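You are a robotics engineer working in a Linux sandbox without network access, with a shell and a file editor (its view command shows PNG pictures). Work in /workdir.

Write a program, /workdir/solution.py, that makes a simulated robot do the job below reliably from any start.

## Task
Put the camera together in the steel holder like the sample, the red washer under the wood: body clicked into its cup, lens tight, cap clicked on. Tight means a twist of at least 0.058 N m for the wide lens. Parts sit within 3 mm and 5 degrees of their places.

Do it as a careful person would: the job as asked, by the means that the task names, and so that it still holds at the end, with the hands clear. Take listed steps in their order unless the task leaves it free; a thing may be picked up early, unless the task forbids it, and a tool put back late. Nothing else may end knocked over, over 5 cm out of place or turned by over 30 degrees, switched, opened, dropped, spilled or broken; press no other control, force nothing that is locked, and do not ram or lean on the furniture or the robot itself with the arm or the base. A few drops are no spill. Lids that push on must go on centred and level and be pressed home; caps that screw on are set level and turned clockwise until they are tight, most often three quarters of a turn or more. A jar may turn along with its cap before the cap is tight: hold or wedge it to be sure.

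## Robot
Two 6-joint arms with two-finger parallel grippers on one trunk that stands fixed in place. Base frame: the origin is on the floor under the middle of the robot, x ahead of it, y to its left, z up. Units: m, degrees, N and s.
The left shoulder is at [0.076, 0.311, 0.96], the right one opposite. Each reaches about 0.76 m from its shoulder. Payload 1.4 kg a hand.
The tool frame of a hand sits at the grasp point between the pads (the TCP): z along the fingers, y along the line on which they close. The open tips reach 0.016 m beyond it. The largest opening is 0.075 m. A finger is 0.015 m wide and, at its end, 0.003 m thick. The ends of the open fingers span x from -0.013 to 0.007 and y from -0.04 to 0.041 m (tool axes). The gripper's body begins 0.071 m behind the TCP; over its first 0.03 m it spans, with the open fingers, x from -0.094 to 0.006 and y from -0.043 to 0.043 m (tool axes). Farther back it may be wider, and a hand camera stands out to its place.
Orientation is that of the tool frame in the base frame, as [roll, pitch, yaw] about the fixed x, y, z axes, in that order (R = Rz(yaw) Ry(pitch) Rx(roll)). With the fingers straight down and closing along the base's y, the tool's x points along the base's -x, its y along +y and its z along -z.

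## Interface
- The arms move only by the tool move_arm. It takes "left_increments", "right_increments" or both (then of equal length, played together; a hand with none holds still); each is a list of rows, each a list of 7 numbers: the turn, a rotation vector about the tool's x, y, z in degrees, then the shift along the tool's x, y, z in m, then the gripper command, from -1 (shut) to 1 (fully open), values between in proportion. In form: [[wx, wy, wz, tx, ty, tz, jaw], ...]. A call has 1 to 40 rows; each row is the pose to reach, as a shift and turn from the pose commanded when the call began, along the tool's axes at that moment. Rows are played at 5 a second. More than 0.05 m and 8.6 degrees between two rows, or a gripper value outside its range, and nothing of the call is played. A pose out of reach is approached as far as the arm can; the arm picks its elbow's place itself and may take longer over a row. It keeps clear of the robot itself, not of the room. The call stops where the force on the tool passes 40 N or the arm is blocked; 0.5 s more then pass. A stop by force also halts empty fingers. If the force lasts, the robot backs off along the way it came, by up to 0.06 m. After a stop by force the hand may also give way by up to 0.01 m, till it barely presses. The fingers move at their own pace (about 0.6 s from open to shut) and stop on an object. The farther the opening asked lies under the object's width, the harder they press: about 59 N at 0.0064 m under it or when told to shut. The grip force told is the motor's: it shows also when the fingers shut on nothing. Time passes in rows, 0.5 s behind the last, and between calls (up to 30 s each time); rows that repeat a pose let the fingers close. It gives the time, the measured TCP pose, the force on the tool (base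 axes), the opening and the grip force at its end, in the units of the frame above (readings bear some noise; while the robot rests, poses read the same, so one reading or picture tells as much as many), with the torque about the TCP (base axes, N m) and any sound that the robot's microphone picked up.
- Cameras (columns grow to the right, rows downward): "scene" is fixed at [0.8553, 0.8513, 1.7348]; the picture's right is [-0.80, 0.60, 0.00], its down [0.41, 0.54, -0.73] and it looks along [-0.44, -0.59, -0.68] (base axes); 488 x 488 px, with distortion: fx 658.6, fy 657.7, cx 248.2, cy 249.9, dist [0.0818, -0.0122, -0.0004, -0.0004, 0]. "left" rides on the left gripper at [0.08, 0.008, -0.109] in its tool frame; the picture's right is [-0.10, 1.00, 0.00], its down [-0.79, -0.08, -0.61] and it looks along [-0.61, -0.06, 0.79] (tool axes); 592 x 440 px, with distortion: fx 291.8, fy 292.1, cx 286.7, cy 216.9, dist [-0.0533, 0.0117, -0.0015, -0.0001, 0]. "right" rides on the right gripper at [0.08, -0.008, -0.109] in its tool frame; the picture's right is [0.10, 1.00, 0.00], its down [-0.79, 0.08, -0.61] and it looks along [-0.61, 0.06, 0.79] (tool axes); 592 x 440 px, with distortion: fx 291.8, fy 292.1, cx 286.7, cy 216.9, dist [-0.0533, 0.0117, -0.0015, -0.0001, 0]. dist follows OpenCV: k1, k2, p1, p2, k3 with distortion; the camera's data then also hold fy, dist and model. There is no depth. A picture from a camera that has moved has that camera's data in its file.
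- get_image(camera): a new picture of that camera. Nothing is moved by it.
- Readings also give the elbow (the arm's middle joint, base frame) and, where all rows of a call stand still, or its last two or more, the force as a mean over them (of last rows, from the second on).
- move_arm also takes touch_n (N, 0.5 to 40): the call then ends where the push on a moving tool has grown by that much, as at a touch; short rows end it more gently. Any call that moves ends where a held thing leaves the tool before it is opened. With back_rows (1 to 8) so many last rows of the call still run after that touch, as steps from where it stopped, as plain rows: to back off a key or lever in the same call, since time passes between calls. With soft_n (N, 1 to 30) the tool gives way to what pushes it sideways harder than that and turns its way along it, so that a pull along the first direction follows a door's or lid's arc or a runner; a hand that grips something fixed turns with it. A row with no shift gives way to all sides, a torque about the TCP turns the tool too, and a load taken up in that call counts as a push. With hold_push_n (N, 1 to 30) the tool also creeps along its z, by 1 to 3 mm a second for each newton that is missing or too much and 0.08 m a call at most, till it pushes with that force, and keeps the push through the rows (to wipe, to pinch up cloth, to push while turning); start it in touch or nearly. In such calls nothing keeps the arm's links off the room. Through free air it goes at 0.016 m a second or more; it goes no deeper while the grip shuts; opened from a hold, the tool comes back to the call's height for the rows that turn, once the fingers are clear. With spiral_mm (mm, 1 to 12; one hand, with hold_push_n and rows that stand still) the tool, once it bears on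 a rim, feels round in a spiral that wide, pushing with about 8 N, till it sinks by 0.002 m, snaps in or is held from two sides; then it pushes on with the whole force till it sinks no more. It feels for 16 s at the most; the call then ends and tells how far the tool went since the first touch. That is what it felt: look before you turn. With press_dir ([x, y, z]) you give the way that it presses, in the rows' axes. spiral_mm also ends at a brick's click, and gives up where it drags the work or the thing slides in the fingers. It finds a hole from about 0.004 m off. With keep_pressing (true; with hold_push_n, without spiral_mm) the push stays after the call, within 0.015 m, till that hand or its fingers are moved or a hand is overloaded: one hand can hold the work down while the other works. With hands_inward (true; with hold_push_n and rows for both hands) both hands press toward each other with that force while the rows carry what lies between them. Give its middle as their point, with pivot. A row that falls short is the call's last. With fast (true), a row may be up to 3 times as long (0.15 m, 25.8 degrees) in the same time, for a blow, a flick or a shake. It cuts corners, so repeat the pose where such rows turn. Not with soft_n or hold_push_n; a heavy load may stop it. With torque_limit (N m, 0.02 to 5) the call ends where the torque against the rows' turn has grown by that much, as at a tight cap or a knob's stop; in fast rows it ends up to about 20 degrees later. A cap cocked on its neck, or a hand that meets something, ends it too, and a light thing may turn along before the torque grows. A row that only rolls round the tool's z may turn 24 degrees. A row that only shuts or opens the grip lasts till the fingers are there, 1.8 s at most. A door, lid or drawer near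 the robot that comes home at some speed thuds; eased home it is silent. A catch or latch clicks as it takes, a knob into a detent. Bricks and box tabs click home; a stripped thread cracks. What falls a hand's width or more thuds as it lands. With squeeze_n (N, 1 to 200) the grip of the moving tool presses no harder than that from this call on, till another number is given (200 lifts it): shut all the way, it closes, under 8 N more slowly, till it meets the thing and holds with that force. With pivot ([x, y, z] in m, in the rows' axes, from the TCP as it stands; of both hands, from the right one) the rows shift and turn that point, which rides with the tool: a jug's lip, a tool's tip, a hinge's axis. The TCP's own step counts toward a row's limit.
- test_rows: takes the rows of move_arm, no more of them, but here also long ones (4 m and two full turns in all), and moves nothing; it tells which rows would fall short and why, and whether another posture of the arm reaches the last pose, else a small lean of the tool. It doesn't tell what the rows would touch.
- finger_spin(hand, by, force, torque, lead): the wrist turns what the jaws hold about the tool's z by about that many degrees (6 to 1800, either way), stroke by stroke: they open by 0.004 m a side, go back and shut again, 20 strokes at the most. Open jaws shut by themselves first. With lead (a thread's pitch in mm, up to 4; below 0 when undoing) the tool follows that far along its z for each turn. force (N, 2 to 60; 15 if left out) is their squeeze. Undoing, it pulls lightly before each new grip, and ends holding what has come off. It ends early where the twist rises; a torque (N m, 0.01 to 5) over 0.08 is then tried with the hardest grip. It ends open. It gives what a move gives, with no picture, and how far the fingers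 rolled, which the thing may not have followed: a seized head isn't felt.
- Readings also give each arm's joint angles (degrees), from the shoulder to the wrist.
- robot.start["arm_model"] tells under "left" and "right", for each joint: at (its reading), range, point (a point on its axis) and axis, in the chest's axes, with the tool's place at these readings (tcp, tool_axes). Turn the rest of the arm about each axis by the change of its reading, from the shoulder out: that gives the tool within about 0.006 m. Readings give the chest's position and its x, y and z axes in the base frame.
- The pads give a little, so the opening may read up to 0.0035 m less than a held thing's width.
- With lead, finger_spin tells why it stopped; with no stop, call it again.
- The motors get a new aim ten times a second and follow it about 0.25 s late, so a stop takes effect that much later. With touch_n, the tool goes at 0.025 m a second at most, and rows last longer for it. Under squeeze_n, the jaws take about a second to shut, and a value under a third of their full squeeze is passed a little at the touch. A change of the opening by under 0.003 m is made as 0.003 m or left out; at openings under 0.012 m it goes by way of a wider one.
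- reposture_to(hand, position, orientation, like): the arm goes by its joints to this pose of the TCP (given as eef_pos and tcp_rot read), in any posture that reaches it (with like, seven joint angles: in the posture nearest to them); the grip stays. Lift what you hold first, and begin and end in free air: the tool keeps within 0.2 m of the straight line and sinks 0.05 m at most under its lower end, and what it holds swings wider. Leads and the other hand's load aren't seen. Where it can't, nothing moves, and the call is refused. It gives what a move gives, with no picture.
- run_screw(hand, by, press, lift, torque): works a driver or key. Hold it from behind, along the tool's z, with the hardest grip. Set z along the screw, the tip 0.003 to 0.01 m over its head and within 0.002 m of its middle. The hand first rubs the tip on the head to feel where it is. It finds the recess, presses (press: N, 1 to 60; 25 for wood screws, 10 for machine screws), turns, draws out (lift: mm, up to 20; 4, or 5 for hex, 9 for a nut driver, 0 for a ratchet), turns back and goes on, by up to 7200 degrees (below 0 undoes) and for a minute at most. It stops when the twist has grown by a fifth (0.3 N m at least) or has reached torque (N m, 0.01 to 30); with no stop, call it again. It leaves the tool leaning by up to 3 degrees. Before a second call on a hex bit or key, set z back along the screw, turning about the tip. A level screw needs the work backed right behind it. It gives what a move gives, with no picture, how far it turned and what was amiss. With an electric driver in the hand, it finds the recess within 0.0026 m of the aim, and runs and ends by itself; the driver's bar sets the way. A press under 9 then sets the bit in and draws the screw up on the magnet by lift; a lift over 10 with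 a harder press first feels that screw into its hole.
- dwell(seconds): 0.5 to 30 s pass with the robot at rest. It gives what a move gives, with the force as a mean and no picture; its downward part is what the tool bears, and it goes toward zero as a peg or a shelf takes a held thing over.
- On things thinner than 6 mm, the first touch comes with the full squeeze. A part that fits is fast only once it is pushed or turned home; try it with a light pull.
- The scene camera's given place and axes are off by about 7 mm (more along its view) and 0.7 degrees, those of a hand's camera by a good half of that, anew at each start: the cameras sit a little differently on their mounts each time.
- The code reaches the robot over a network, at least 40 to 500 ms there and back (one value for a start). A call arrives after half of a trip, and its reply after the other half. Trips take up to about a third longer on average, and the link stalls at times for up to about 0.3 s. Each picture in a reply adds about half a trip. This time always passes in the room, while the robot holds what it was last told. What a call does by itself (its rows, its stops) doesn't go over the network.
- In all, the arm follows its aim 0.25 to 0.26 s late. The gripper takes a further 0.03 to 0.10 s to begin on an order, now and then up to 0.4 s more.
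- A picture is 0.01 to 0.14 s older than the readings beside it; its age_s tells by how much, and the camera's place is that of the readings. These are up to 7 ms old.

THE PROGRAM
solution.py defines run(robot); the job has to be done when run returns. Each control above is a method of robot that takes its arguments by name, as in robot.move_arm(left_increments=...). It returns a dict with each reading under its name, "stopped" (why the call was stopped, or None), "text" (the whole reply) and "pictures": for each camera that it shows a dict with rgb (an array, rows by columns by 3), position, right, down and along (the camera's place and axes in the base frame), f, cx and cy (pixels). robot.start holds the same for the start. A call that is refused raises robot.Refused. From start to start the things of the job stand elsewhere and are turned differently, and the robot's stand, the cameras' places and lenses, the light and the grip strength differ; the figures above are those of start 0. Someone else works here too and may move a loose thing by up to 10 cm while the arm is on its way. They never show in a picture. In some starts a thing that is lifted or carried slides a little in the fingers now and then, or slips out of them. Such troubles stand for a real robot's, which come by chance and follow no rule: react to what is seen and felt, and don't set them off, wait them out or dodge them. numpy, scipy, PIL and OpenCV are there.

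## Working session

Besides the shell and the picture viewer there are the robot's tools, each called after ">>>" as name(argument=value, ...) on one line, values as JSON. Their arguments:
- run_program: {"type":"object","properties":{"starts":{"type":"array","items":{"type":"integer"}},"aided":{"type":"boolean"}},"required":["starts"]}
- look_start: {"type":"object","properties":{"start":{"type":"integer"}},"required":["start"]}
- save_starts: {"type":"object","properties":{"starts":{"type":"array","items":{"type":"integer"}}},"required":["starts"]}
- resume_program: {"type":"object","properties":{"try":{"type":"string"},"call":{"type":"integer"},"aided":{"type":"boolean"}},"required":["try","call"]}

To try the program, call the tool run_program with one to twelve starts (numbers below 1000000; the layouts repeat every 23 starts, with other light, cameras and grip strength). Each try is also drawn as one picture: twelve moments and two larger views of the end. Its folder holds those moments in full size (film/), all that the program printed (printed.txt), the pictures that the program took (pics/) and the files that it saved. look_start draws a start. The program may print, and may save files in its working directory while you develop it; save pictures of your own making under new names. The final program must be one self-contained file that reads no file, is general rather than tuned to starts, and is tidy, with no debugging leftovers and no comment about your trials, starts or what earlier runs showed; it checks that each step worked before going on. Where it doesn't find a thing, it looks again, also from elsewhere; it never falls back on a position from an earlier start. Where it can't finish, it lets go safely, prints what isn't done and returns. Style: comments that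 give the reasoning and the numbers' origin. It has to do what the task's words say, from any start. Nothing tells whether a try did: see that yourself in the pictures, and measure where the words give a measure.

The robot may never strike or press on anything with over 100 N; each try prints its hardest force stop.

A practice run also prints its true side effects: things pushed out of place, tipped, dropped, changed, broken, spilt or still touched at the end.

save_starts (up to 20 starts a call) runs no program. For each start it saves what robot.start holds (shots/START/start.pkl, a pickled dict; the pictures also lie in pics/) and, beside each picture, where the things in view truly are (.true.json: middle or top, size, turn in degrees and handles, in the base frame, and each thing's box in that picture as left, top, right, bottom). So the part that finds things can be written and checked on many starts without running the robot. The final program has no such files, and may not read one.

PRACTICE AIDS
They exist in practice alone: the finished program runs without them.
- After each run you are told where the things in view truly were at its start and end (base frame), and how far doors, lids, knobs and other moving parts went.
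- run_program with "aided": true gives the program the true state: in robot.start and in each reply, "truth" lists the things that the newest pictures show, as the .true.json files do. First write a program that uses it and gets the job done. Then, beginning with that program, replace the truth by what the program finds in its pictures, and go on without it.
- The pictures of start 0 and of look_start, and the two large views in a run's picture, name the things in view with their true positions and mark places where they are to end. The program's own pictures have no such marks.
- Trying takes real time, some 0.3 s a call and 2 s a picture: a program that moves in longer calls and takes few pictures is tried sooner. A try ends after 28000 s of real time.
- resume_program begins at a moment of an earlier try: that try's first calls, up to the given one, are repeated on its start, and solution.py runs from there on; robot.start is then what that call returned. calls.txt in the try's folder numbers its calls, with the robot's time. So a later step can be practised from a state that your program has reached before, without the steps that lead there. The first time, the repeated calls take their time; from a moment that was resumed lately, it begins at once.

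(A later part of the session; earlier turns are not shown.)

```bash
cd /workdir; cat src/a_geom.py
```

```text
import cv2
import numpy as np
from scipy.spatial.transform import Rotation

MM = 0.001
DEG = np.pi / 180
UP = np.array([0.0, 0.0, 1.0])


# ---------------------------------------------------------------- poses
# A pose is a 4 x 4 matrix. A twist is a shift and a rotation vector (base axes) about a pose's own origin.

def turn(vector):
    """Rotation matrix of a rotation vector in radians."""
    return cv2.Rodrigues(np.asarray(vector, float))[0]


def turn_of(matrix):
    return Rotation.from_matrix(matrix).as_rotvec()


def about_z(degrees):
    return turn([0, 0, degrees * DEG])


def about_y(degrees):
    return turn([0, degrees * DEG, 0])


def pose(place=(0, 0, 0), axes=np.eye(3)):
    out = np.eye(4)
    out[:3, :3], out[:3, 3] = axes, place
    return out


def inverse(a):
    return pose(-a[:3, :3].T @ a[:3, 3], a[:3, :3].T)


def carry(a, points):
    return np.asarray(points, float) @ a[:3, :3].T + a[:3, 3]


def shifted(a, by):
    return pose(a[:3, 3] + by, a[:3, :3])


def twisted(a, twist):
    return pose(a[:3, 3] + twist[:3], turn(twist[3:]) @ a[:3, :3])


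def twist_between(a, b):
    return np.r_[b[:3, 3] - a[:3, 3], turn_of(b[:3, :3] @ a[:3, :3].T)]


def unit(v):
    v = np.asarray(v, float)
    return v / np.maximum(np.linalg.norm(v, axis=-1, keepdims=True), 1e-12)


def cross_matrix(v):
    return np.array([[0, -v[2], v[1]], [v[2], 0, -v[0]], [-v[1], v[0], 0]])


def heading(v):
    return np.arctan2(v[1], v[0]) / DEG


def wrapped(degrees, period=360):
    return (degrees + period / 2) % period - period / 2


def angle_between(a, b):
    return np.arccos(np.clip(unit(a) @ unit(b), -1, 1)) / DEG


# ---------------------------------------------------------------- shapes

class Solid:
    """A box or a cylinder along z, perhaps with flats and a bore. Sizes are given in mm."""

    def __init__(self, paint, z0, z1, r=0, hx=0, hy=0, bore=0, at=(0, 0), frame=np.eye(4), traced=True):
        self.paint, self.traced = paint, traced
        self.r, self.bore = r * MM, bore * MM
        self.low = np.array([-(hx or r), -(hy or r), z0]) * MM
        self.high = np.array([hx or r, hy or r, z1]) * MM
        self.frame = frame @ pose([at[0] * MM, at[1] * MM, 0])

    def hit(self, eye, rays):
        """How far each ray (own frame) goes before it enters the solid; inf where it misses."""
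        with np.errstate(divide="ignore", invalid="ignore"):
            a, b = (self.low - eye) / rays, (self.high - eye) / rays
            near, far = np.minimum(a, b).max(1), np.maximum(a, b).min(1)
            square = rays[:, 0] ** 2 + rays[:, 1] ** 2
            middle = -(rays[:, :2] @ eye[:2]) / square
            miss = eye[:2] @ eye[:2] - middle ** 2 * square
            if self.r:
                half = np.sqrt((self.r ** 2 - miss) / square)
                near, far = np.maximum(near, middle - half), np.minimum(far, middle + half)
            if self.bore:
                half = np.sqrt((self.bore ** 2 - miss) / square)
                near = np.where(np.abs(near - middle) < half, middle + half, near)
            return np.where((near < far) & (near > 0), near, np.inf)

    def distance(self, points):
        """Distance of points (own frame) from the solid, with its bore taken as filled."""
        out = np.maximum(self.low - points, points - self.high)
        if self.r:
            out[:, 0] = np.maximum(np.hypot(points[:, 0], points[:, 1]) - self.r, out[:, 1])
            out[:, 1] = -1
        return np.linalg.norm(np.maximum(out, 0), axis=1) + np.minimum(out.max(1), 0)

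    def edges(self, eye, spacing):
        """Points and tangents on the edges and on the outline as seen from eye (own frame)."""
        points, tangents = [], []

        def line(a, b):
            a, b = np.array(a), np.array(b)
            count = int(np.clip(np.linalg.norm(b - a) / spacing, 1, 110))
            points.append(a + np.outer((np.arange(count) + 0.5) / count, b - a))
            tangents.append(np.tile(unit(b - a), (count, 1)))

        def circle(radius, z):
            count = int(np.clip(2 * np.pi * radius / spacing, 8, 90))
            angle = np.arange(count) * 2 * np.pi / count
            cos, sin = np.cos(angle), np.sin(angle)
            flat = np.abs(radius * sin) > self.high[1]
            points.append(np.c_[radius * cos, np.clip(radius * sin, self.low[1], self.high[1]), np.full(count, z)])
            tangents.append(unit(np.c_[-sin, np.where(flat, 0, cos), np.zeros(count)]))

        (x0, y0, z0), (x1, y1, z1) = self.low, self.high
        if self.r:
            circle(self.r, z0)
            circle(self.r, z1)
            away = np.hypot(eye[0], eye[1])
            if away > self.r:
                for side in (-1, 1):
                    angle = np.arctan2(eye[1], eye[0]) + side * np.arccos(self.r / away)
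                    x, y = self.r * np.cos(angle), self.r * np.sin(angle)
                    if abs(y) <= y1:
                        line((x, y, z0), (x, y, z1))
        else:
            ring = [(x0, y0), (x1, y0), (x1, y1), (x0, y1)]
            for a, b in zip(ring, ring[1:] + ring[:1]):
                line((*a, z0), (*b, z0))
                line((*a, z1), (*b, z1))
                line((*a, z0), (*a, z1))
        if self.bore:
            circle(self.bore, z0)
            circle(self.bore, z1)
        return np.vstack(points), np.vstack(tangents)


# Typical colours (red, green, blue) of the materials. Only the sense of their differences is used.
PAINTS = {"dark": (50, 50, 53), "black": (10, 10, 10), "steel": (140, 140, 145), "white": (170, 170, 175),
          "table": (170, 125, 90), "wood": (115, 68, 45), "pale": (150, 115, 70), "blue": (45, 75, 155),
          "red": (150, 28, 28), "brass": (185, 135, 40)}
PAINT_INDEX = {name: i for i, name in enumerate(PAINTS)}
# Rows: brightness, red against blue, green against both.
OPPONENT = np.array([[1 / 3, 1 / 3, 1 / 3], [1, 0, -1], [-0.5, 1, -0.5]])


def edge_filters():
    """For each pair of paints the mix of channels that rises from the first to the second, and whether its
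    sign can be trusted: between like materials only the light decides which side is brighter."""
    colours = np.array(list(PAINTS.values()), float) @ OPPONENT.T
    count = len(colours)
    mix, signed = np.zeros((count, count, 3)), np.zeros((count, count), bool)
    for i in range(count):
        for j in range(count):
            step = colours[j] - colours[i]
            dim = min(colours[i, 0], colours[j, 0]) < 80
            step[0] *= (1.0 if abs(step[0]) > 35 else 0.0) if dim else 0.0
            signed[i, j] = np.linalg.norm(step) > 30
            mix[i, j] = unit(step * [1.5, 1, 1]) if signed[i, j] else (1, 0, 0)
    return mix, signed


EDGE_MIX, EDGE_SIGNED = edge_filters()


class Picture:
    """A picture with its lens. The camera's frame is x right, y down, z along the view."""

    def __init__(self, data):
        self.rgb = np.asarray(data["rgb"])
        self.height, self.width = self.rgb.shape[:2]
        self.focal = np.array([data["f"], data.get("fy", data["f"])], float)
        self.centre = np.array([data["cx"], data["cy"]], float)
        self.dist = np.array(data.get("dist", np.zeros(5)), float)
        axes = np.array([data["right"], data["down"], data["along"]], float).T
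        self.read = pose(data["position"], Rotation.from_matrix(axes).as_matrix())
        self.channels = cv2.GaussianBlur((self.rgb @ OPPONENT.T).astype(np.float32), (0, 0), 0.7)
        self.hidden = np.zeros((self.height, self.width), np.uint8)

    def project(self, local):
        """Pixels of points in the camera's frame."""
        k1, k2, p1, p2, k3 = self.dist
        x, y = np.clip(local[:, :2] / np.maximum(local[:, 2:], 1e-3), -3, 3).T
        r2 = x * x + y * y
        gain = 1 + r2 * (k1 + r2 * (k2 + r2 * k3))
        return np.c_[x * gain + 2 * p1 * x * y + p2 * (r2 + 2 * x * x),
                     y * gain + 2 * p2 * x * y + p1 * (r2 + 2 * y * y)] * self.focal + self.centre

    def rays(self, pixels):
        lens = np.array([[self.focal[0], 0, self.centre[0]], [0, self.focal[1], self.centre[1]], [0, 0, 1]])
        flat = cv2.undistortPoints(np.asarray(pixels, float).reshape(-1, 1, 2), lens, self.dist)[:, 0]
        return unit(np.c_[flat, np.ones(len(flat))])

    def shows(self, local, margin=3):
        """Which points (camera frame) fall into the picture and beside the gripper."""
        pixels = self.project(local)
        inside = ((local[:, 2] > 0.02) & (np.abs(local[:, :2]).max(1) < 1.5 * local[:, 2]) & (pixels >= margin).all(1)
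                  & (pixels < [self.width - 1 - margin, self.height - 1 - margin]).all(1))
        u, v = np.round(pixels[inside]).astype(int).T
        inside[inside] = self.hidden[v, u] == 0
        return inside

    def sample(self, pixels, image=None):
        pixels = np.asarray(pixels, np.float32)
        return cv2.remap(self.channels if image is None else image, pixels[..., 0], pixels[..., 1],
                         cv2.INTER_LINEAR, borderMode=cv2.BORDER_REPLICATE)


def cast(scene, eye, rays):
    """Distance and index of the first solid on each ray. scene lists (name, solid, the solid's pose)."""
    depth, index = np.full(len(rays), np.inf), np.full(len(rays), -1)
    for i, (_, solid, frame) in enumerate(scene):
        towards = carry(frame, (solid.low + solid.high) / 2) - eye
        reach = np.linalg.norm(solid.high - solid.low) / 2
        near = np.flatnonzero(towards @ towards - (rays @ towards) ** 2 < reach ** 2)
        if len(near):
            far = solid.hit((eye - frame[:3, 3]) @ frame[:3, :3], rays[near] @ frame[:3, :3])
            first = far < depth[near]
            depth[near[first]], index[near[first]] = far[first], i
    return depth, index


class Outline:
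    """The visible edge points of some things in one picture, with the colour step expected at each."""

    def __init__(self, picture, camera, scene, names, spacing=3.5):
        eye, back = camera[:3, 3], inverse(camera)
        points, tangents, source = [np.zeros((0, 3))], [np.zeros((0, 3))], [np.zeros(0, int)]
        for i, (name, solid, frame) in enumerate(scene):
            if name in names and solid.traced:
                away = np.linalg.norm(frame[:3, 3] - eye)
                p, t = solid.edges(carry(inverse(frame), eye), spacing * away / picture.focal[0])
                points.append(carry(frame, p))
                tangents.append(t @ frame[:3, :3].T)
                source.append(np.full(len(p), i))
        points, tangents, source = np.vstack(points), np.vstack(tangents), np.concatenate(source)
        keep = picture.shows(carry(back, points))
        points, tangents, source = points[keep], tangents[keep], source[keep]
        away = np.linalg.norm(points - eye, axis=1)
        rays = unit(points - eye)
        across = np.cross(rays, tangents)
        # Rays 1.5 px to either side tell the two materials, and whether something in front comes too near.
        aside = unit(across) * 1.5 / picture.focal[0]
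        depth, index = cast(scene, eye, unit(np.vstack([rays, rays - aside, rays + aside])))
        depth, index = depth.reshape(3, -1), index.reshape(3, -1)
        keep = ((depth[0] > away - 0.7 * MM) & (np.linalg.norm(across, axis=1) > 0.25)
                & ((depth[1:] > away - 8 * MM) | (index[1:] == source)).all(0) & (index[1:] == source).any(0))
        paints = np.array([PAINT_INDEX[solid.paint] for _, solid, _ in scene] + [PAINT_INDEX["table"]])
        first, second = paints[index[1:, keep]]
        self.points, self.source = points[keep], source[keep]
        self.owner = np.array([scene[i][0] for i in self.source], str)
        self.mix, self.signed = EDGE_MIX[first, second], EDGE_SIGNED[first, second]
        self.pixels = picture.project(carry(back, self.points))
        along = unit(picture.project(carry(back, self.points + 1e-4 * tangents[keep])) - self.pixels)
        normals = np.c_[-along[:, 1], along[:, 0]]
        beside = picture.project(carry(back, self.points + 0.1 * aside[keep])) - self.pixels
        self.normals = normals * np.sign((normals * beside).sum(1))[:, None]

    def steps(self, picture, pixels, half=1.0):
        """Strength (grey levels a pixel) of the expected step at pixels[point, trial]."""
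        offset = half * self.normals[:, None]
        rise = ((picture.sample(pixels + offset) - picture.sample(pixels - offset)) * self.mix[:, None]).sum(2)
        return np.where(self.signed[:, None], rise, np.abs(rise)) / (2 * half)

    def search(self, picture, reach, shift=(0, 0)):
        """Each point's three strongest steps within reach px along its normal: offsets and weights."""
        offsets = np.arange(-reach - 1, reach + 1.01, 0.5)
        start = self.normals @ np.asarray(shift, float)
        trial = self.pixels[:, None] + np.asarray(shift) + offsets[:, None] * self.normals[:, None]
        strength = self.steps(picture, trial)
        before, here, after = strength[:, :-2], strength[:, 1:-1], strength[:, 2:]
        peak = np.where((here > before) & (here >= after), here, 0)
        best = np.argsort(-peak, axis=1)[:, :3]
        before, here, after, peak = (np.take_along_axis(a, best, 1) for a in (before, here, after, peak))
        fine = np.clip((after - before) / (2 * np.maximum(2 * here - before - after, 1e-6)), -0.5, 0.5)
        # Grain makes steps of about one grey level a pixel; from six on a step is surely an edge.
        weight = np.clip((peak - 1.2) / 5, 0, 1) * (peak / np.maximum(peak.max(1, keepdims=True), 1e-6)).clip(0) ** 0.5
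        return start[:, None] + offsets[best + 1] + 0.5 * fine, weight


# ---------------------------------------------------------------- the hand as its camera sees it
# A finger's outline in tool axes (mm; y counts outward from the pad), triangulated from pictures at several
# openings: the pad's slanting far edge up to the tip, and the back of the straight near edge.
FINGER_FAR = np.array([(-42.2, 2.0, -26.4), (-31.9, 1.1, -14.9), (-24.1, 0.45, -6.6), (-16.6, 0.1, 2.2),
                       (-10.65, 0.05, 9.15), (-6.9, 0.05, 13.0), (-5.1, 0, 14.9), (-1.0, 0, 15.6), (3.5, 0, 15.6)])
FINGER_NEAR = np.array([(6.25, 3.2, 10.95), (6.2, 4.95, 2.45), (6.25, 6.8, -7.85), (6.5, 8.0, -13.45),
                        (6.5, 10.1, -18.65), (6.4, 14.5, -29.65), (6.45, 19.4, -41.15), (6.3, 22.2, -47.75)])
FINGER_ROOT = np.array([(6.5, 26, -53), (6.5, 26, -64), (6.5, 0, -64), (-61, 3, -48), (-61, 26, -53), (6.2, 0, 15.7)])


def both_fingers(points, width):
    return [points * MM * [1, side, 1] + [0, side * width / 2, 0] for side in (-1, 1)]


def hide_gripper(picture, mount, width, rim):
    """Marks the part of a hand's picture that the gripper covers. mount is the camera in the tool's frame."""
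    half = max(0.046, width / 2 + 0.027)
    body = np.array([(x, y, z) for x in (-0.094, 0.009) for y in np.linspace(-half, half, 5) for z in (-0.053, -0.12)])
    picture.hidden[:] = 0
    for points in both_fingers(np.vstack([FINGER_FAR, FINGER_NEAR, FINGER_ROOT]), width) + [body]:
        hull = cv2.convexHull(np.round(picture.project(carry(inverse(mount), points))).astype(np.int32))
        cv2.fillConvexPoly(picture.hidden, hull, 1)
    picture.hidden = cv2.dilate(picture.hidden, np.ones((2 * rim + 1, 2 * rim + 1), np.uint8))


class FingerOutline(Outline):
    """The two fingers' outlines in tool axes; they are darker than nearly all that lies behind them."""

    def __init__(self, picture, mount, width):
        points, ahead, inner = [], [], []
        for line in (FINGER_FAR, FINGER_NEAR):
            run = np.r_[0, np.cumsum(np.linalg.norm(np.diff(line, axis=0), axis=1))]
            steps = np.arange(0, run[-1] - 0.2, 1.0)
            here, later = (np.stack([np.interp(steps + d, run, c) for c in line.T], 1) for d in (0, 0.1))
            points += both_fingers(here, width)
            ahead += both_fingers(later, width)
            inner += both_fingers(np.tile([0, 5, -20.0], (len(here), 1)), width)
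        self.points = np.vstack(points)
        self.pixels, later, inner = (picture.project(carry(inverse(mount), np.vstack(p))) for p in (points, ahead, inner))
        along = unit(later - self.pixels)
        normals = np.c_[-along[:, 1], along[:, 0]]
        self.normals = normals * np.sign((normals * (self.pixels - inner)).sum(1))[:, None]
        self.mix, self.signed = np.tile(unit([3, 1, 0]), (len(along), 1)), np.ones(len(along), bool)


def best_shifts(picture, outline, reach, count=3):
    """The few shifts of the whole outline (px) at which most of it lies on steps of the expected colour."""
    stride = max(1.5, reach / 14)
    line = np.arange(-np.ceil(reach / stride), np.ceil(reach / stride) + 1) * stride
    shifts = np.stack(np.meshgrid(line, line), -1).reshape(-1, 2)
    strength = outline.steps(picture, outline.pixels[:, None] + shifts, stride) * stride
    score = np.clip((strength - 2) / 10, 0, 1).mean(0).reshape(len(line), -1).astype(np.float32)
    peaks = np.flatnonzero(score >= cv2.dilate(score, np.ones((3, 3), np.uint8)))
    return shifts[peaks[np.argsort(-score.ravel()[peaks])[:count]]]


def pixel_rates(picture, camera, points, normals):
    """How fast each edge point's pixel moves along its normal as the point moves (px/m, base axes)."""
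    local = carry(inverse(camera), points)
    here = picture.project(local)
    rates = [((picture.project(local + step) - here) * normals).sum(1) / 1e-5 for step in np.eye(3) * 1e-5]
    return np.stack(rates, 1) @ camera[:3, :3].T


def matched(offsets, weights, moved, sigma):
    """Soft choice among each point's steps, given how far the fit has moved the point: target and trust."""
    near = weights * np.exp(-0.5 * ((offsets - moved[:, None]) / sigma) ** 2)
    total = near.sum(1)
    return (near * offsets).sum(1) / np.maximum(total, 1e-9), total / (total + 0.15) * np.minimum(weights.max(1), 1)
```

```bash
cd /workdir; cat tools/geo.py; cat tools/par.json; cat tools/xlib.py; cat tools/mont.py
```

```text
# offline: fit shape parameters + per-picture camera poses
import sys; sys.path.insert(0,'src'); sys.path.insert(0,'tools')
from a_geom import *
import pickle,json
np.set_printoptions(precision=2,suppress=True,linewidth=200)
PAR=dict(tp=10.5,bx=25.,by=25.,hb=23.,ui=16.6,uo=24.,uy=9.7,hu=51.5,px=29.2,py=45.5,pr=3.5,ph=73.,pock=16.5,
 sx=50.,sy=120.,sr=15.,sb=11.,sh=24.,wpr=11.5,ppr=8.5,wb=12.,pb=9.,
 cr=15.5,cb=11.,ch=36.,woodb=12.,
 b0=-39.5,b1=-15.,b2=-10.,b3=25.,b4=39.5,rp=10.,rf=17.5,ff=15.5,rb=11.,rt=8.,
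 capr=17.5,caph=12.,lr=15.,lh=12.,lk=10.2,la=9.7,lb=10.8,l2=14.,lr2=14.6,l3=15.,lr3=12.8,
 smx=0.,smy=-5.,smt=10.)
try: PAR.update(json.load(open('tools/par.json')))
except FileNotFoundError: pass
def shapes(P):
    globals().update(P)
    S={}
    S['camera holder']=[Solid('steel',-37,tp-37,hx=60,hy=42),Solid('steel',tp-37,hb-37,hx=by,hy=bx,bore=pock)]+\
      [Solid('steel',hb-37,hu-37,hx=uy,hy=(uo-ui)/2,at=(0,s*(uo+ui)/2)) for s in(-1,1)]+[Solid('steel',tp-37,ph-37,r=pr,at=(s*py,px)) for s in(-1,1)]
    S['white kit board']=[Solid('white',-16,-8,hx=300,hy=125),Solid('steel',-8,sh-8,r=sr,bore=sb,at=(-sy,sx)),Solid('steel',-8,3,r=wpr,at=(-205,-55),traced=False),Solid('steel',-8,3,r=ppr,at=(-210,40),traced=False)]
    S['red washer']=[Solid('red',-2,2,r=19,bore=wb)]
    S['brass plate']=[Solid('brass',-2,2,r=23,bore=pb)]
    S['grooved cup']=[Solid('dark',-18,ch-18,r=cr,bore=cb)]
    S['door piece']=[Solid('wood',-17.5,17.5,hx=55,hy=25,bore=woodb)]
    S['lens cap']=[Solid('blue',-6,caph-6,r=capr)]
    S['wide lens']=[Solid('dark',-8.3,la-8.3,r=lr),Solid('steel',la-8.3,lb-8.3,r=lr,traced=False),Solid('dark',lb-8.3,lk-8.3,r=lr),Solid('steel',lk-8.3,l3-8.5,r=lr2,traced=False),Solid('dark',l3-8.5,l3-8.3,r=lr3)]
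    S['camera sample']=[Solid('pale',-30,smt-30,hx=70,hy=70),Solid('wood',smt-30,30,hx=17.5,hy=55,at=(-smy,smx))]
    S['camera body']=[Solid('dark',b0,b1,r=rp),Solid('dark',b1,b2,r=rf,hy=ff),Solid('dark',b2,b3,r=rb),Solid('black',b3,b4,r=rt)]
    return S
def truepose(t):
    return pose(t['centre'],about_z(t['yaw'])@turn([t['tilt']*DEG,0,0]))
def scene(S,T): return [(n,s,T[n]@s.frame) for n in S if n in T for s in S[n]]
def draw(pic,o,out=None,sc=2,off=None):
    im=cv2.resize(np.ascontiguousarray((255*(pic.rgb[...,::-1]/255.)**.7).astype(np.uint8)),None,fx=sc,fy=sc,interpolation=cv2.INTER_CUBIC)
    for i,p in enumerate(o.pixels):
        u,v=((p+.5)*sc-.5).round().astype(int); cv2.circle(im,(u,v),1,(0,255,0) if off is None or off[i] else (0,0,255),-1)
    if out: cv2.imwrite(out,im)
    return im
def pics(run,cams=('left','right')):
    st,log=pickle.load(open(run+'/log.pkl','rb')); last=st; T={}; out=[]
    for t in st['truth']:
        if 'size' in t: T[t['name']]=truepose(t)
    for i,l in enumerate(log):
        o=l[2]
        if 'left_eef_pos' in o: last=o
        for t in o.get('truth',[]):
            if 'size' in t: T[t['name']]=truepose(t)
        for c,d in o['pictures'].items():
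            if c in cams: out.append(dict(i=i+1,cam=c,pic=Picture(d),T=dict(T),read=last,st=st))
    return out
def mount0(h):
    sg=1 if h=='left' else -1
    A=np.array([[-.0974*sg,.9952,0],[-.7878,-.077*sg,-.611],[-.6082,-.0598*sg,.7916]]).T
    return pose([.08,.008*sg,-.109],Rotation.from_matrix(A).as_matrix())
def tool(r,h): return pose(r[h+'_eef_pos'],Rotation.from_euler('xyz',r[h+'_tcp_rot'],degrees=True).as_matrix())
def fitcam(pic,make,cam0,sig,reach=25,sched=(6,4,2.5,1.5,1,.7,.7)):
    best=None
    o=make(cam0)
    for sh in best_shifts(pic,o,reach,3) if reach else [(0,0)]:
        cam=cam0.copy()
        for k,sg in enumerate(sched):
            oo=make(cam) if k else o
            off,w=oo.search(pic,int(2.5*sg+1),sh if k==0 else (0,0))
            g=pixel_rates(pic,cam,oo.points,oo.normals); J=-np.c_[g,np.cross(oo.points-cam[:3,3],g)]
            mv=oo.normals@np.array(sh,float) if k==0 else np.zeros(len(g)); e=twist_between(cam0,cam); L=np.diag(1/np.array(sig)**2)
            for it in range(4):
                t,tw=matched(off,w,mv,sg); d=np.linalg.solve(J.T@(J*tw[:,None])/sg**2+L,J.T@(tw*t)/sg**2-L@e); mv=J@d
            cam=twisted(cam,d)
        sc=tw.sum()/len(o.points)
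        if best is None or sc>best[0]: best=(sc,cam,oo,tw,np.sqrt((tw*(t-mv)**2).sum()/tw.sum()))
    return best
def fitmount(pic,h,w,rs=.25):
    return fitcam(pic,lambda m:FingerOutline(pic,m,w),mount0(h),[.0025]*3+[rs*DEG]*3,20)
{"tp": 12.016784865442839, "bx": 24.96905345239251, "by": 25.06863603317048, "hb": 24.35241697474403, "ui": 16.2983617338487, "uo": 24.037278994516793, "uy": 9.862781885102944, "hu": 52.715553828846986, "px": 29.861690981861575, "py": 45.09057046557113, "pr": 3.564852957547107, "ph": 72.06998359294745, "pock": 15.941222647267434, "sx": 40.159524412707114, "sy": 115.17098035819373, "sr": 15.974354567994446, "sb": 11.171358395839466, "sh": 23.852710068463338, "wpr": 11.5, "ppr": 8.5, "wb": 11.665996376286099, "pb": 9.024285467569996, "cr": 15.340194427927523, "cb": 10.857790233173896, "ch": 35.234211950460534, "woodb": 12.194381254535273, "b0": -39.2791556064461, "b1": -16.434950802855436, "b2": -11.570974457762219, "b3": 22.96043501594149, "b4": 38.36883377275422, "rp": 9.848114020115233, "rf": 17.228680697527416, "ff": 15.365532040867944, "rb": 10.983141871661307, "rt": 8.22775268565, "capr": 17.324084775288767, "caph": 11.417261785566312, "lr": 14.794960768452022, "lh": 12.361306308526816, "lk": 12.242399766168218, "la": 12.23712041657353, "lb": 12.322557915969915, "l2": 14.029751236745403, "lr2": 14.6, "l3": 14.147777350426045, "lr3": 13.013494173739884, "smx": 12.201143706091022, "smy": -6.505561174172229, "smt": 9.35953517742396}import numpy as np, pickle, cv2, time
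from scipy.spatial.transform import Rotation as Rot
def Rm(rpy): return Rot.from_euler('xyz', rpy, degrees=True).as_matrix()
def rv(v): return Rot.from_rotvec(np.radians(v)).as_matrix()
def Rz(a): return rv([0,0,a])
def Ry(a): return rv([0,a,0])
def Rx(a): return rv([a,0,0])
DOWN=np.diag([-1.,1,-1])
def axrot(a,t):
    K=np.array([[0,-a[2],a[1]],[a[2],0,-a[0]],[-a[1],a[0],0]])
    return np.eye(3)+np.sin(t)*K+(1-np.cos(t))*K@K
class Kin:
    def __init__(s,start,h):
        m=start['arm_model'][h]; u=[0,1,3,4,5,6]; s.u=u
        c=np.array(start['chest position'])
        s.q0=np.array(m['at'])[u]; s.rng=np.array(m['range'])[u]
        s.P=np.array(m['point'])[u]+c; s.A=np.array(m['axis'])[u]; s.A/=np.linalg.norm(s.A,axis=1)[:,None]
        s.p0=np.array(m['tcp'])+c; s.R0=Rot.from_matrix(np.array(m['tool_axes']).T).as_matrix()
    def fk(s,q):
        R=np.eye(3); t=np.zeros(3); P=[];A=[]
        for i in range(6):
            P.append(R@s.P[i]+t); A.append(R@s.A[i])
            Q=axrot(s.A[i],np.radians(q[i]-s.q0[i]))
            t=t+R@(s.P[i]-Q@s.P[i]); R=R@Q
        p=R@s.p0+t; P=np.array(P);A=np.array(A)
        J=np.vstack([np.cross(A,p-P).T,A.T])
        return p,R@s.R0,J,P
    def ik(s,p,R,q=None):
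        q=np.array(s.q0 if q is None else q,float)
        for it in range(60):
            pp,RR,J,_=s.fk(q)
            e=np.r_[p-pp,0.2*Rot.from_matrix(R@RR.T).as_rotvec()]
            if np.linalg.norm(e)<1e-5: break
            J=J.copy(); J[3:]*=0.2
            d=np.linalg.solve(J.T@J+1e-5*np.eye(6),J.T@e)
            d*=min(1,0.3/np.abs(d).max())
            q+=np.degrees(d)
        ok=np.linalg.norm(e)<1e-3
        marg=np.minimum(q-s.rng[:,0],s.rng[:,1]-q).min() if ok else -99
        return q,marg
class X:
    def __init__(s, robot):
        s.r=robot; s.last=robot.start; s.jaw={'left':1.,'right':1.}; s.log=[]; s.n=0
        s.K={h:Kin(robot.start,h) for h in s.jaw}
        s.cmd={h:s.pose(h) for h in s.jaw}
    def pose(s,h): return np.array(s.last[h+'_eef_pos']), Rm(s.last[h+'_tcp_rot'])
    def q(s,h): return np.array(s.last[h+'_joint angles'])[[0,1,3,4,5,6]]
    def call(s,name,**k):
        out=getattr(s.r,name)(**k); 
        if 'left_eef_pos' in out or 'right_eef_pos' in out: s.last={**s.last,**out}
        s.log.append((name,k,out,dict(s.cmd)))
        for l in out['text'].split('\n'):
            if 'reach' in l or 'stop' in l or 'sound' in l: print('   !',l)
        return out
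    def pic(s,h): return s.call('get_image',camera=h)
    def play(s,h,poses,jaw=None,**k):
        if jaw is not None: s.jaw[h]=jaw
        for a in range(0,len(poses),40):
            p0,R0=s.cmd[h]
            rows=[[*Rot.from_matrix(R0.T@R).as_rotvec(degrees=True),*(R0.T@(p-p0)),s.jaw[h]] for p,R in poses[a:a+40]]
            s.cmd[h]=poses[a:a+40][-1]
            o=s.call('move_arm',**{h+'_increments':[[float(a) for a in r] for r in rows]},**k)
        return o
    def line(s,h,p,R=None,step=0.03,astep=6,hold=0,**k):
        p0,R0=s.cmd[h]; p=np.asarray(p,float); R=R0 if R is None else R
        w=Rot.from_matrix(R@R0.T).as_rotvec(degrees=True)
        n=int(max(1,np.ceil(np.linalg.norm(p-p0)/step),np.ceil(np.linalg.norm(w)/astep)))
        P=[(p0+(p-p0)*i/n,rv(w*i/n)@R0) for i in range(1,n+1)]
        return s.play(h,P+[P[-1]]*hold,**k)
    def joint(s,h,p,R,hold=1,**k):
        K=s.K[h]; q0,_=K.ik(*s.cmd[h],s.q(h)); q1,m=K.ik(p,R,[q0[0],50,80,20,90,0])
        if m<1: print('UNREACH',h,p,m); return None
        for n in range(1,200):
            P=[K.fk(q0+(q1-q0)*i/n)[:2] for i in range(n+1)]
            if all(np.linalg.norm(a[0]-b[0])<0.04 and np.degrees(Rot.from_matrix(a[1].T@b[1]).magnitude())<7.5 for a,b in zip(P,P[1:])): break
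        return s.play(h,P[1:]+[P[-1]]*hold,**k)
    def radial(s,h,p):
        b=s.K[h].P[0]; return np.degrees(np.arctan2(p[1]-b[1],p[0]-b[0]))
    def look(s,h,target,dyaw,tilt,dist,up=14,via=0.04):
        R=Rz(s.radial(h,target)+dyaw)@Ry(-tilt)@DOWN
        sy=1 if h=='left' else -1
        c=np.array([0.08,0.008*sy,-0.109]); a=np.array([-0.61,-0.06*sy,0.79])
        a=rv([0,up,0])@a
        p=np.asarray(target)-R@(c+a*dist)
        K=s.K[h]; g=[0,50,80,20,90,0]
        def above(p,R):
            b=np.r_[(K.P[0]-p)[:2],0]; b/=np.linalg.norm(b)
            for d in (0,.02,.04,.06):
                pp=np.array([p[0],p[1],max(p[2],0.9)])+b*d
                if K.ik(pp,R,g)[1]>1: return pp
        if K.ik(p,R,g)[1]<1 or above(p,R) is None: print('UNREACH',target,dyaw,tilt,dist); return
        p0,R0=s.cmd[h]
        if p0[2]<0.9: s.joint(h,above(p0,R0),R0,hold=0)
        if p[2]<0.9: s.joint(h,above(p,R),R,hold=0)
        s.joint(h,p,R,hold=2)
        print('pic',len([1 for l in s.log if l[0]=='get_image'])+1,target,dyaw,tilt,dist,p.round(3),s.pose(h)[0])
        return s.pic(h)
    def save(s,name='log.pkl'):
        pickle.dump((s.r.start,s.log),open(name,'wb'))

def run(robot):
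    x=X(robot)
    try: body(x,robot)
    finally: x.save()
import sys,cv2,numpy as np
a=sys.argv[1:]; rot='-r' in a; a=[x for x in a if x!='-r']
g=1.0
for x in a:
    if x.startswith('-g'): g=float(x[2:])
a=[x for x in a if not x.startswith('-g')]
out,cols,sc=a[0],int(a[1]),float(a[2]); ims=[]
for f in a[3:]:
    n,*c=f.split(':'); im=cv2.imread(n)
    if c: x0,y0,x1,y1=map(int,c[0].split(',')); im=im[y0:y1,x0:x1]
    if rot: im=im[::-1,::-1]
    im=(255*(im/255.)**g).astype(np.uint8)
    im=cv2.resize(im,None,fx=sc,fy=sc,interpolation=cv2.INTER_CUBIC)
    cv2.putText(im,n.split('/')[-1][:-4],(3,14),0,0.5,(0,255,0),1); ims.append(im)
h=max(i.shape[0] for i in ims); w=max(i.shape[1] for i in ims)
ims=[np.pad(i,((0,h-i.shape[0]),(0,w-i.shape[1]),(0,0))) for i in ims]
while len(ims)%cols: ims.append(np.zeros_like(ims[0]))
cv2.imwrite(out,np.vstack([np.hstack(ims[r:r+cols]) for r in range(0,len(ims),cols)]))
```

```bash
cd /workdir; python3 tools/mont.py view/m.png 4 0.8 shots/{0,1,6,7,9,11,19,21}/pics/000_scene.png 2>&1 || ls shots/0 shots/0/pics; cat tools/kin.py; cat tools/an5.py
```

```text
import numpy as np, pickle
from scipy.spatial.transform import Rotation as Rot
def rv(v): return Rot.from_rotvec(np.radians(v)).as_matrix()
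def Rz(a): return rv([0,0,a])
def Ry(a): return rv([0,a,0])
def Rx(a): return rv([a,0,0])
DOWN=np.diag([-1.,1,-1])
def axrot(a,t):
    K=np.array([[0,-a[2],a[1]],[a[2],0,-a[0]],[-a[1],a[0],0]])
    return np.eye(3)+np.sin(t)*K+(1-np.cos(t))*K@K
class Kin:
    def __init__(s,start,h):
        m=start['arm_model'][h]; u=[0,1,3,4,5,6]; s.u=u
        c=np.array(start['chest position'])
        s.q0=np.array(m['at'])[u]; s.rng=np.array(m['range'])[u]
        s.P=np.array(m['point'])[u]+c; s.A=np.array(m['axis'])[u]; s.A/=np.linalg.norm(s.A,axis=1)[:,None]
        s.p0=np.array(m['tcp'])+c; s.R0=Rot.from_matrix(np.array(m['tool_axes']).T).as_matrix()
    def fk(s,q):
        R=np.eye(3); t=np.zeros(3); P=[];A=[]
        for i in range(6):
            P.append(R@s.P[i]+t); A.append(R@s.A[i])
            Q=axrot(s.A[i],np.radians(q[i]-s.q0[i]))
            t=t+R@(s.P[i]-Q@s.P[i]); R=R@Q
        p=R@s.p0+t; P=np.array(P);A=np.array(A)
        J=np.vstack([np.cross(A,p-P).T,A.T])
        return p,R@s.R0,J,P
    def ik(s,p,R,q=None):
        q=np.array(s.q0 if q is None else q,float)
        for it in range(60):
            pp,RR,J,_=s.fk(q)
            e=np.r_[p-pp,0.2*Rot.from_matrix(R@RR.T).as_rotvec()]
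            if np.linalg.norm(e)<1e-5: break
            J=J.copy(); J[3:]*=0.2
            d=np.linalg.solve(J.T@J+1e-5*np.eye(6),J.T@e)
            d*=min(1,0.3/np.abs(d).max())
            q+=np.degrees(d)
        ok=np.linalg.norm(e)<1e-3
        marg=np.minimum(q-s.rng[:,0],s.rng[:,1]-q).min() if ok else -99
        return q,marg
exec(open('tools/an4.py').read().split('for names in')[0])
import scipy.linalg as sl
def go(names,shared,show=False,sig={}):
    As=[];Bs=[];bs=[]
    for key,d in D.items():
        out=[o for o in d['out'] if not(key==(5,'left') and o['i'] in (5,15))]
        Fs=[feats(d['K'],o) for o in out]
        As.append(np.vstack([np.hstack([F[n] for n in names])*W[:,None] for F in Fs]))
        Bs.append(np.vstack([np.hstack([F[n] for n in shared])*W[:,None] for F in Fs]))
        bs.append(np.concatenate([twist_between(o['Tr'],o['Tt'])*W for o in out]))
    A=np.hstack([sl.block_diag(*As),np.vstack(Bs)]); b=np.concatenate(bs); w=np.ones(len(b))
    ps=np.concatenate([np.full(Fs[0][n].shape[1],sig.get(n,10.)) for n in names*len(D)+shared])
    for it in range(5):
        x=np.linalg.solve((A.T*w)@A+np.diag(1/ps**2),(A.T*w)@b); r=b-A@x; w=1/(1+(r/2.5)**2)
    n=As[0].shape[1]
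    print(names,shared,(1.48*np.median(np.abs(r.reshape(-1,6)),0)).round(2),(1.48*np.median(np.abs(r))).round(2),x[n*len(D):])
    if show: X=x[:n*len(D)].reshape(-1,n); print(X.round(1)); print(X.mean(0)); print(X.std(0))
go(['off','base'],['toolr','tool'])
go(['off','base'],['toolr','tool','grav'],1)
go(['off','base','grav'],['toolr','tool','grav'])
go(['off','base','toolr'],['toolr','tool','grav'])
go(['off','base','baser'],['toolr','tool','grav'])
go(['off','base','scale'],['toolr','tool','grav'])
go(['off','base','len'],['toolr','tool','grav'])
go(['off','base','tool'],['toolr','tool','grav'])
go(['off','base','toolr','baser'],['toolr','tool','grav'],1)
print()
names=['off','base']
for key,d in D.items():
    out=[o for o in d['out'] if not(key==(5,'left') and o['i'] in (5,15))]
    Fs=[feats(d['K'],o) for o in out]
    A=np.vstack([np.hstack([F[n] for n in names])*W[:,None] for F in Fs])
    b=np.concatenate([(twist_between(o['Tr'],o['Tt'])-F['toolr']@[0,-.36,0]-F['tool']@[-1.5,0,0]-F['grav']@[0,0,.5])*W for o,F in zip(out,Fs)]); w=np.ones(len(b))
    for it in range(5):
        x=np.linalg.solve((A.T*w)@A+np.diag(1/np.array([.5,1,1,4,3,3,15,15,15])**2),(A.T*w)@b); r=b-A@x; w=1/(1+(r/2.5)**2)
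    F=feats(d['K'],dict(q=d['K'].q0))
    print(key,d['K'].q0.round(0),x,(np.hstack([F[n] for n in names])@x+F['grav']@[0,0,.5])[:3]*1000)
```

View /workdir/start0/pics/000_scene.png

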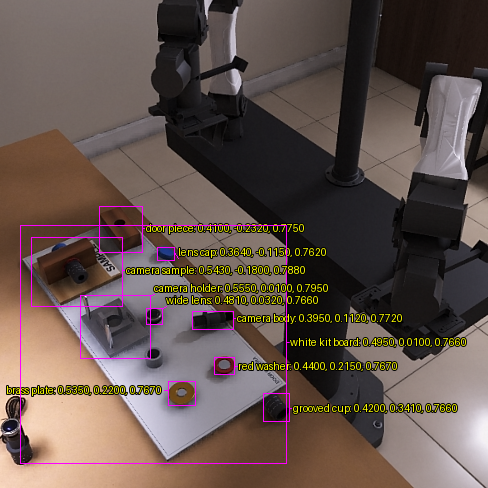

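View /workdir/view/m.png

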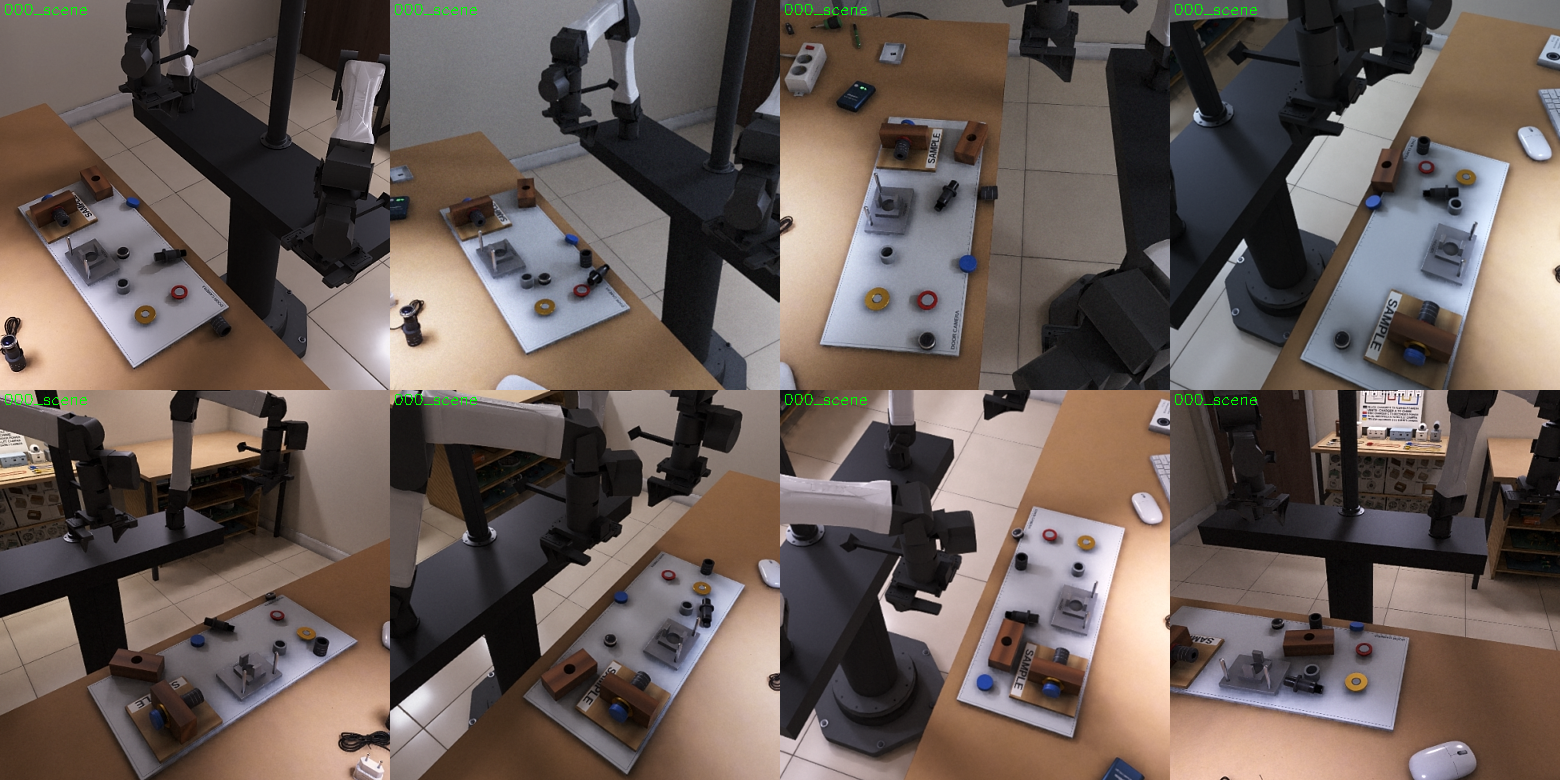

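```bash
cd /workdir; ls runs/008_start11/pics | head -50; ls runs/009_start1/pics | head -40; python3 - <<'E'
import json,glob
for s in range(23):
    T={}
    for f in glob.glob(f'shots/{s}/pics/*.true.json'):
        d=json.load(open(f))
        for t in (d if isinstance(d,list) else d.get('things',d)):
            if 'size' in t: T[t['name']]=t
    B=T['white kit board']['centre']
    o=f"{s:2d} B({B[0]:.3f},{B[1]:+.2f})"
    for n in ['grooved cup','camera body','door piece','wide lens','lens cap']:
        if n in T:
            t=T[n]; c=t['centre']; o+=f" | {n.split()[-1]} {c[0]:.3f},{c[1]:+.3f} y{t['yaw']:.0f} t{t['tilt']:.0f}"
        else: o+=f" | {n} ?"
    print(o)
E
```

```text
000_left.json
000_left.png
000_right.json
000_right.png
000_scene.json
000_scene.png
004_right.json
004_right.png
006_right.json
006_right.png
009_right.json
009_right.png
011_right.json
011_right.png
014_right.json
014_right.png
016_right.json
016_right.png
021_left.json
021_left.png
024_left.json
024_left.png
026_left.json
026_left.png
029_left.json
029_left.png
031_left.json
031_left.png
034_left.json
034_left.png
039_left.json
039_left.png
044_left.json
044_left.png
049_left.json
049_left.png
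054_left.json
054_left.png
059_left.json
059_left.png
064_left.json
064_left.png
069_left.json
069_left.png
074_left.json
074_left.png
079_left.json
079_left.png
084_left.json
084_left.png
000_left.json
000_left.png
000_right.json
000_right.png
000_scene.json
000_scene.png
003_left.json
003_left.png
006_left.json
006_left.png
008_left.json
008_left.png
010_left.json
010_left.png
013_left.json
013_left.png
015_left.json
015_left.png
017_left.json
017_left.png
020_left.json
020_left.png
022_left.json
022_left.png
024_left.json
024_left.png
027_left.json
027_left.png
029_left.json
029_left.png
032_left.json
032_left.png
034_left.json
034_left.png
041_right.json
041_right.png
043_right.json
043_right.png
045_right.json
045_right.png
 0 B(0.495,+0.01) | cup 0.420,+0.341 y-3 t90 | body 0.395,+0.112 y-109 t97 | piece 0.410,-0.232 y-95 t0 | lens 0.481,+0.032 y-109 t0 | cap 0.364,-0.115 y76 t23
 1 B(0.545,-0.04) | cup 0.431,+0.081 y41 t0 | body 0.430,+0.141 y-60 t99 | piece 0.430,-0.274 y-112 t0 | lens 0.545,+0.085 y13 t0 | cap 0.416,-0.021 y6 t25
 2 B(0.495,+0.01) | cup 0.379,+0.032 y-14 t0 | body 0.436,+0.042 y48 t97 | piece 0.425,-0.093 y-80 t0 | lens 0.557,+0.286 y173 t0 | cap 0.451,+0.161 y-2 t0
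 3 B(0.495,+0.01) | cup 0.383,-0.033 y8 t0 | body 0.526,+0.296 y-119 t97 | piece 0.433,-0.140 y-90 t0 | lens 0.379,+0.154 y98 t0 | cap 0.466,+0.030 y-160 t0
 4 B(0.595,-0.09) | cup 0.546,+0.191 y11 t0 | body 0.594,+0.191 y-49 t97 | piece 0.498,-0.329 y-133 t0 | lens 0.482,-0.026 y-16 t0 | cap 0.485,+0.040 y83 t0
 5 B(0.595,+0.06) | cup 0.498,+0.087 y-115 t0 | body 0.468,+0.151 y-77 t107 | piece 0.533,-0.090 y-90 t0 | lens 0.501,+0.024 y32 t0 | cap 0.471,-0.080 y-140 t0
 6 B(0.595,+0.06) | cup 0.443,-0.005 y99 t91 | body 0.537,+0.017 y156 t97 | piece 0.497,-0.148 y77 t0 | lens 0.528,+0.342 y124 t0 | cap 0.472,+0.179 y49 t0
 7 B(0.495,-0.09) | cup 0.413,+0.171 y-163 t0 | body 0.494,+0.048 y-70 t97 | piece 0.360,+0.066 y-82 t12 | lens 0.426,-0.335 y141 t0 | cap 0.363,-0.028 y11 t20
 8 B(0.445,-0.09) | cup 0.455,+0.204 y47 t0 | body 0.386,+0.179 y-160 t97 | piece 0.383,-0.240 y-90 t0 | lens 0.322,-0.141 y43 t0 | cap 0.322,-0.314 y-165 t0
 9 B(0.595,+0.11) | cup 0.693,+0.300 y75 t0 | body 0.487,+0.159 y128 t97 | piece 0.495,-0.080 y-139 t0 | lens 0.460,+0.370 y11 t21 | cap 0.497,+0.083 y7 t0
10 B(0.545,-0.04) | cup 0.539,+0.229 y51 t0 | body 0.435,+0.098 y110 t97 | piece 0.451,-0.248 y49 t0 | lens 0.530,-0.037 y-109 t0 | cap 0.411,-0.087 y-133 t19
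11 B(0.445,+0.06) | cup 0.464,+0.348 y12 t0 | body 0.532,+0.188 y25 t97 | piece 0.372,-0.150 y-104 t0 | lens 0.387,-0.019 y-105 t0 | cap 0.331,+0.115 y-151 t0
12 B(0.545,-0.04) | cup 0.517,-0.003 y-31 t0 | body 0.431,-0.048 y146 t97 | piece 0.454,-0.219 y77 t0 | lens 0.422,+0.144 y-111 t0 | cap 0.415,+0.064 y177 t23
13 B(0.445,+0.01) | cup 0.437,-0.079 y178 t0 | body 0.351,+0.031 y97 t97 | piece 0.347,-0.164 y74 t0 | lens 0.485,+0.302 y81 t0 | cap 0.431,-0.017 y-95 t0
14 B(0.545,+0.06) | cup 0.421,+0.101 y9 t0 | body 0.589,+0.348 y155 t98 | piece 0.447,-0.165 y-138 t0 | lens 0.527,+0.179 y150 t0 | cap 0.412,+0.199 y-69 t19
15 B(0.445,+0.06) | cup 0.516,+0.183 y155 t0 | body 0.444,+0.190 y178 t97 | piece 0.338,-0.160 y-133 t0 | lens 0.342,+0.169 y-4 t0 | cap 0.346,+0.016 y-164 t0Traceback (most recent call last):
  File "<stdin>", line 8, in <module>
KeyError: 'white kit board'
```

```bash
cd /workdir; python3 tools/mont.py view/m.png 3 0.9 -r -g0.8 runs/008_start11/pics/{004_right,009_right,014_right,024_left,029_left,039_left,049_left,064_left,079_left}.png; python3 - <<'E'
import json,glob
for s in range(16,23):
    T={}
    for f in glob.glob(f'shots/{s}/pics/*.true.json'):
        d=json.load(open(f))
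        for t in (d if isinstance(d,list) else d.get('things',d)):
            if 'size' in t: T[t['name']]=t
    B=T['camera holder']['centre']
    o=f"{s:2d} B({B[0]-.06:.3f},{B[1]:+.2f})"
    for n in ['grooved cup','camera body','door piece','wide lens','lens cap']:
        if n in T:
            t=T[n]; c=t['centre']; o+=f" | {n.split()[-1]} {c[0]:.3f},{c[1]:+.3f} y{t['yaw']:.0f} t{t['tilt']:.0f}"
        else: o+=f" | {n} ?"
    print(o)
E
```

```text
Traceback (most recent call last):
  File "<stdin>", line 8, in <module>
KeyError: 'camera holder'
```

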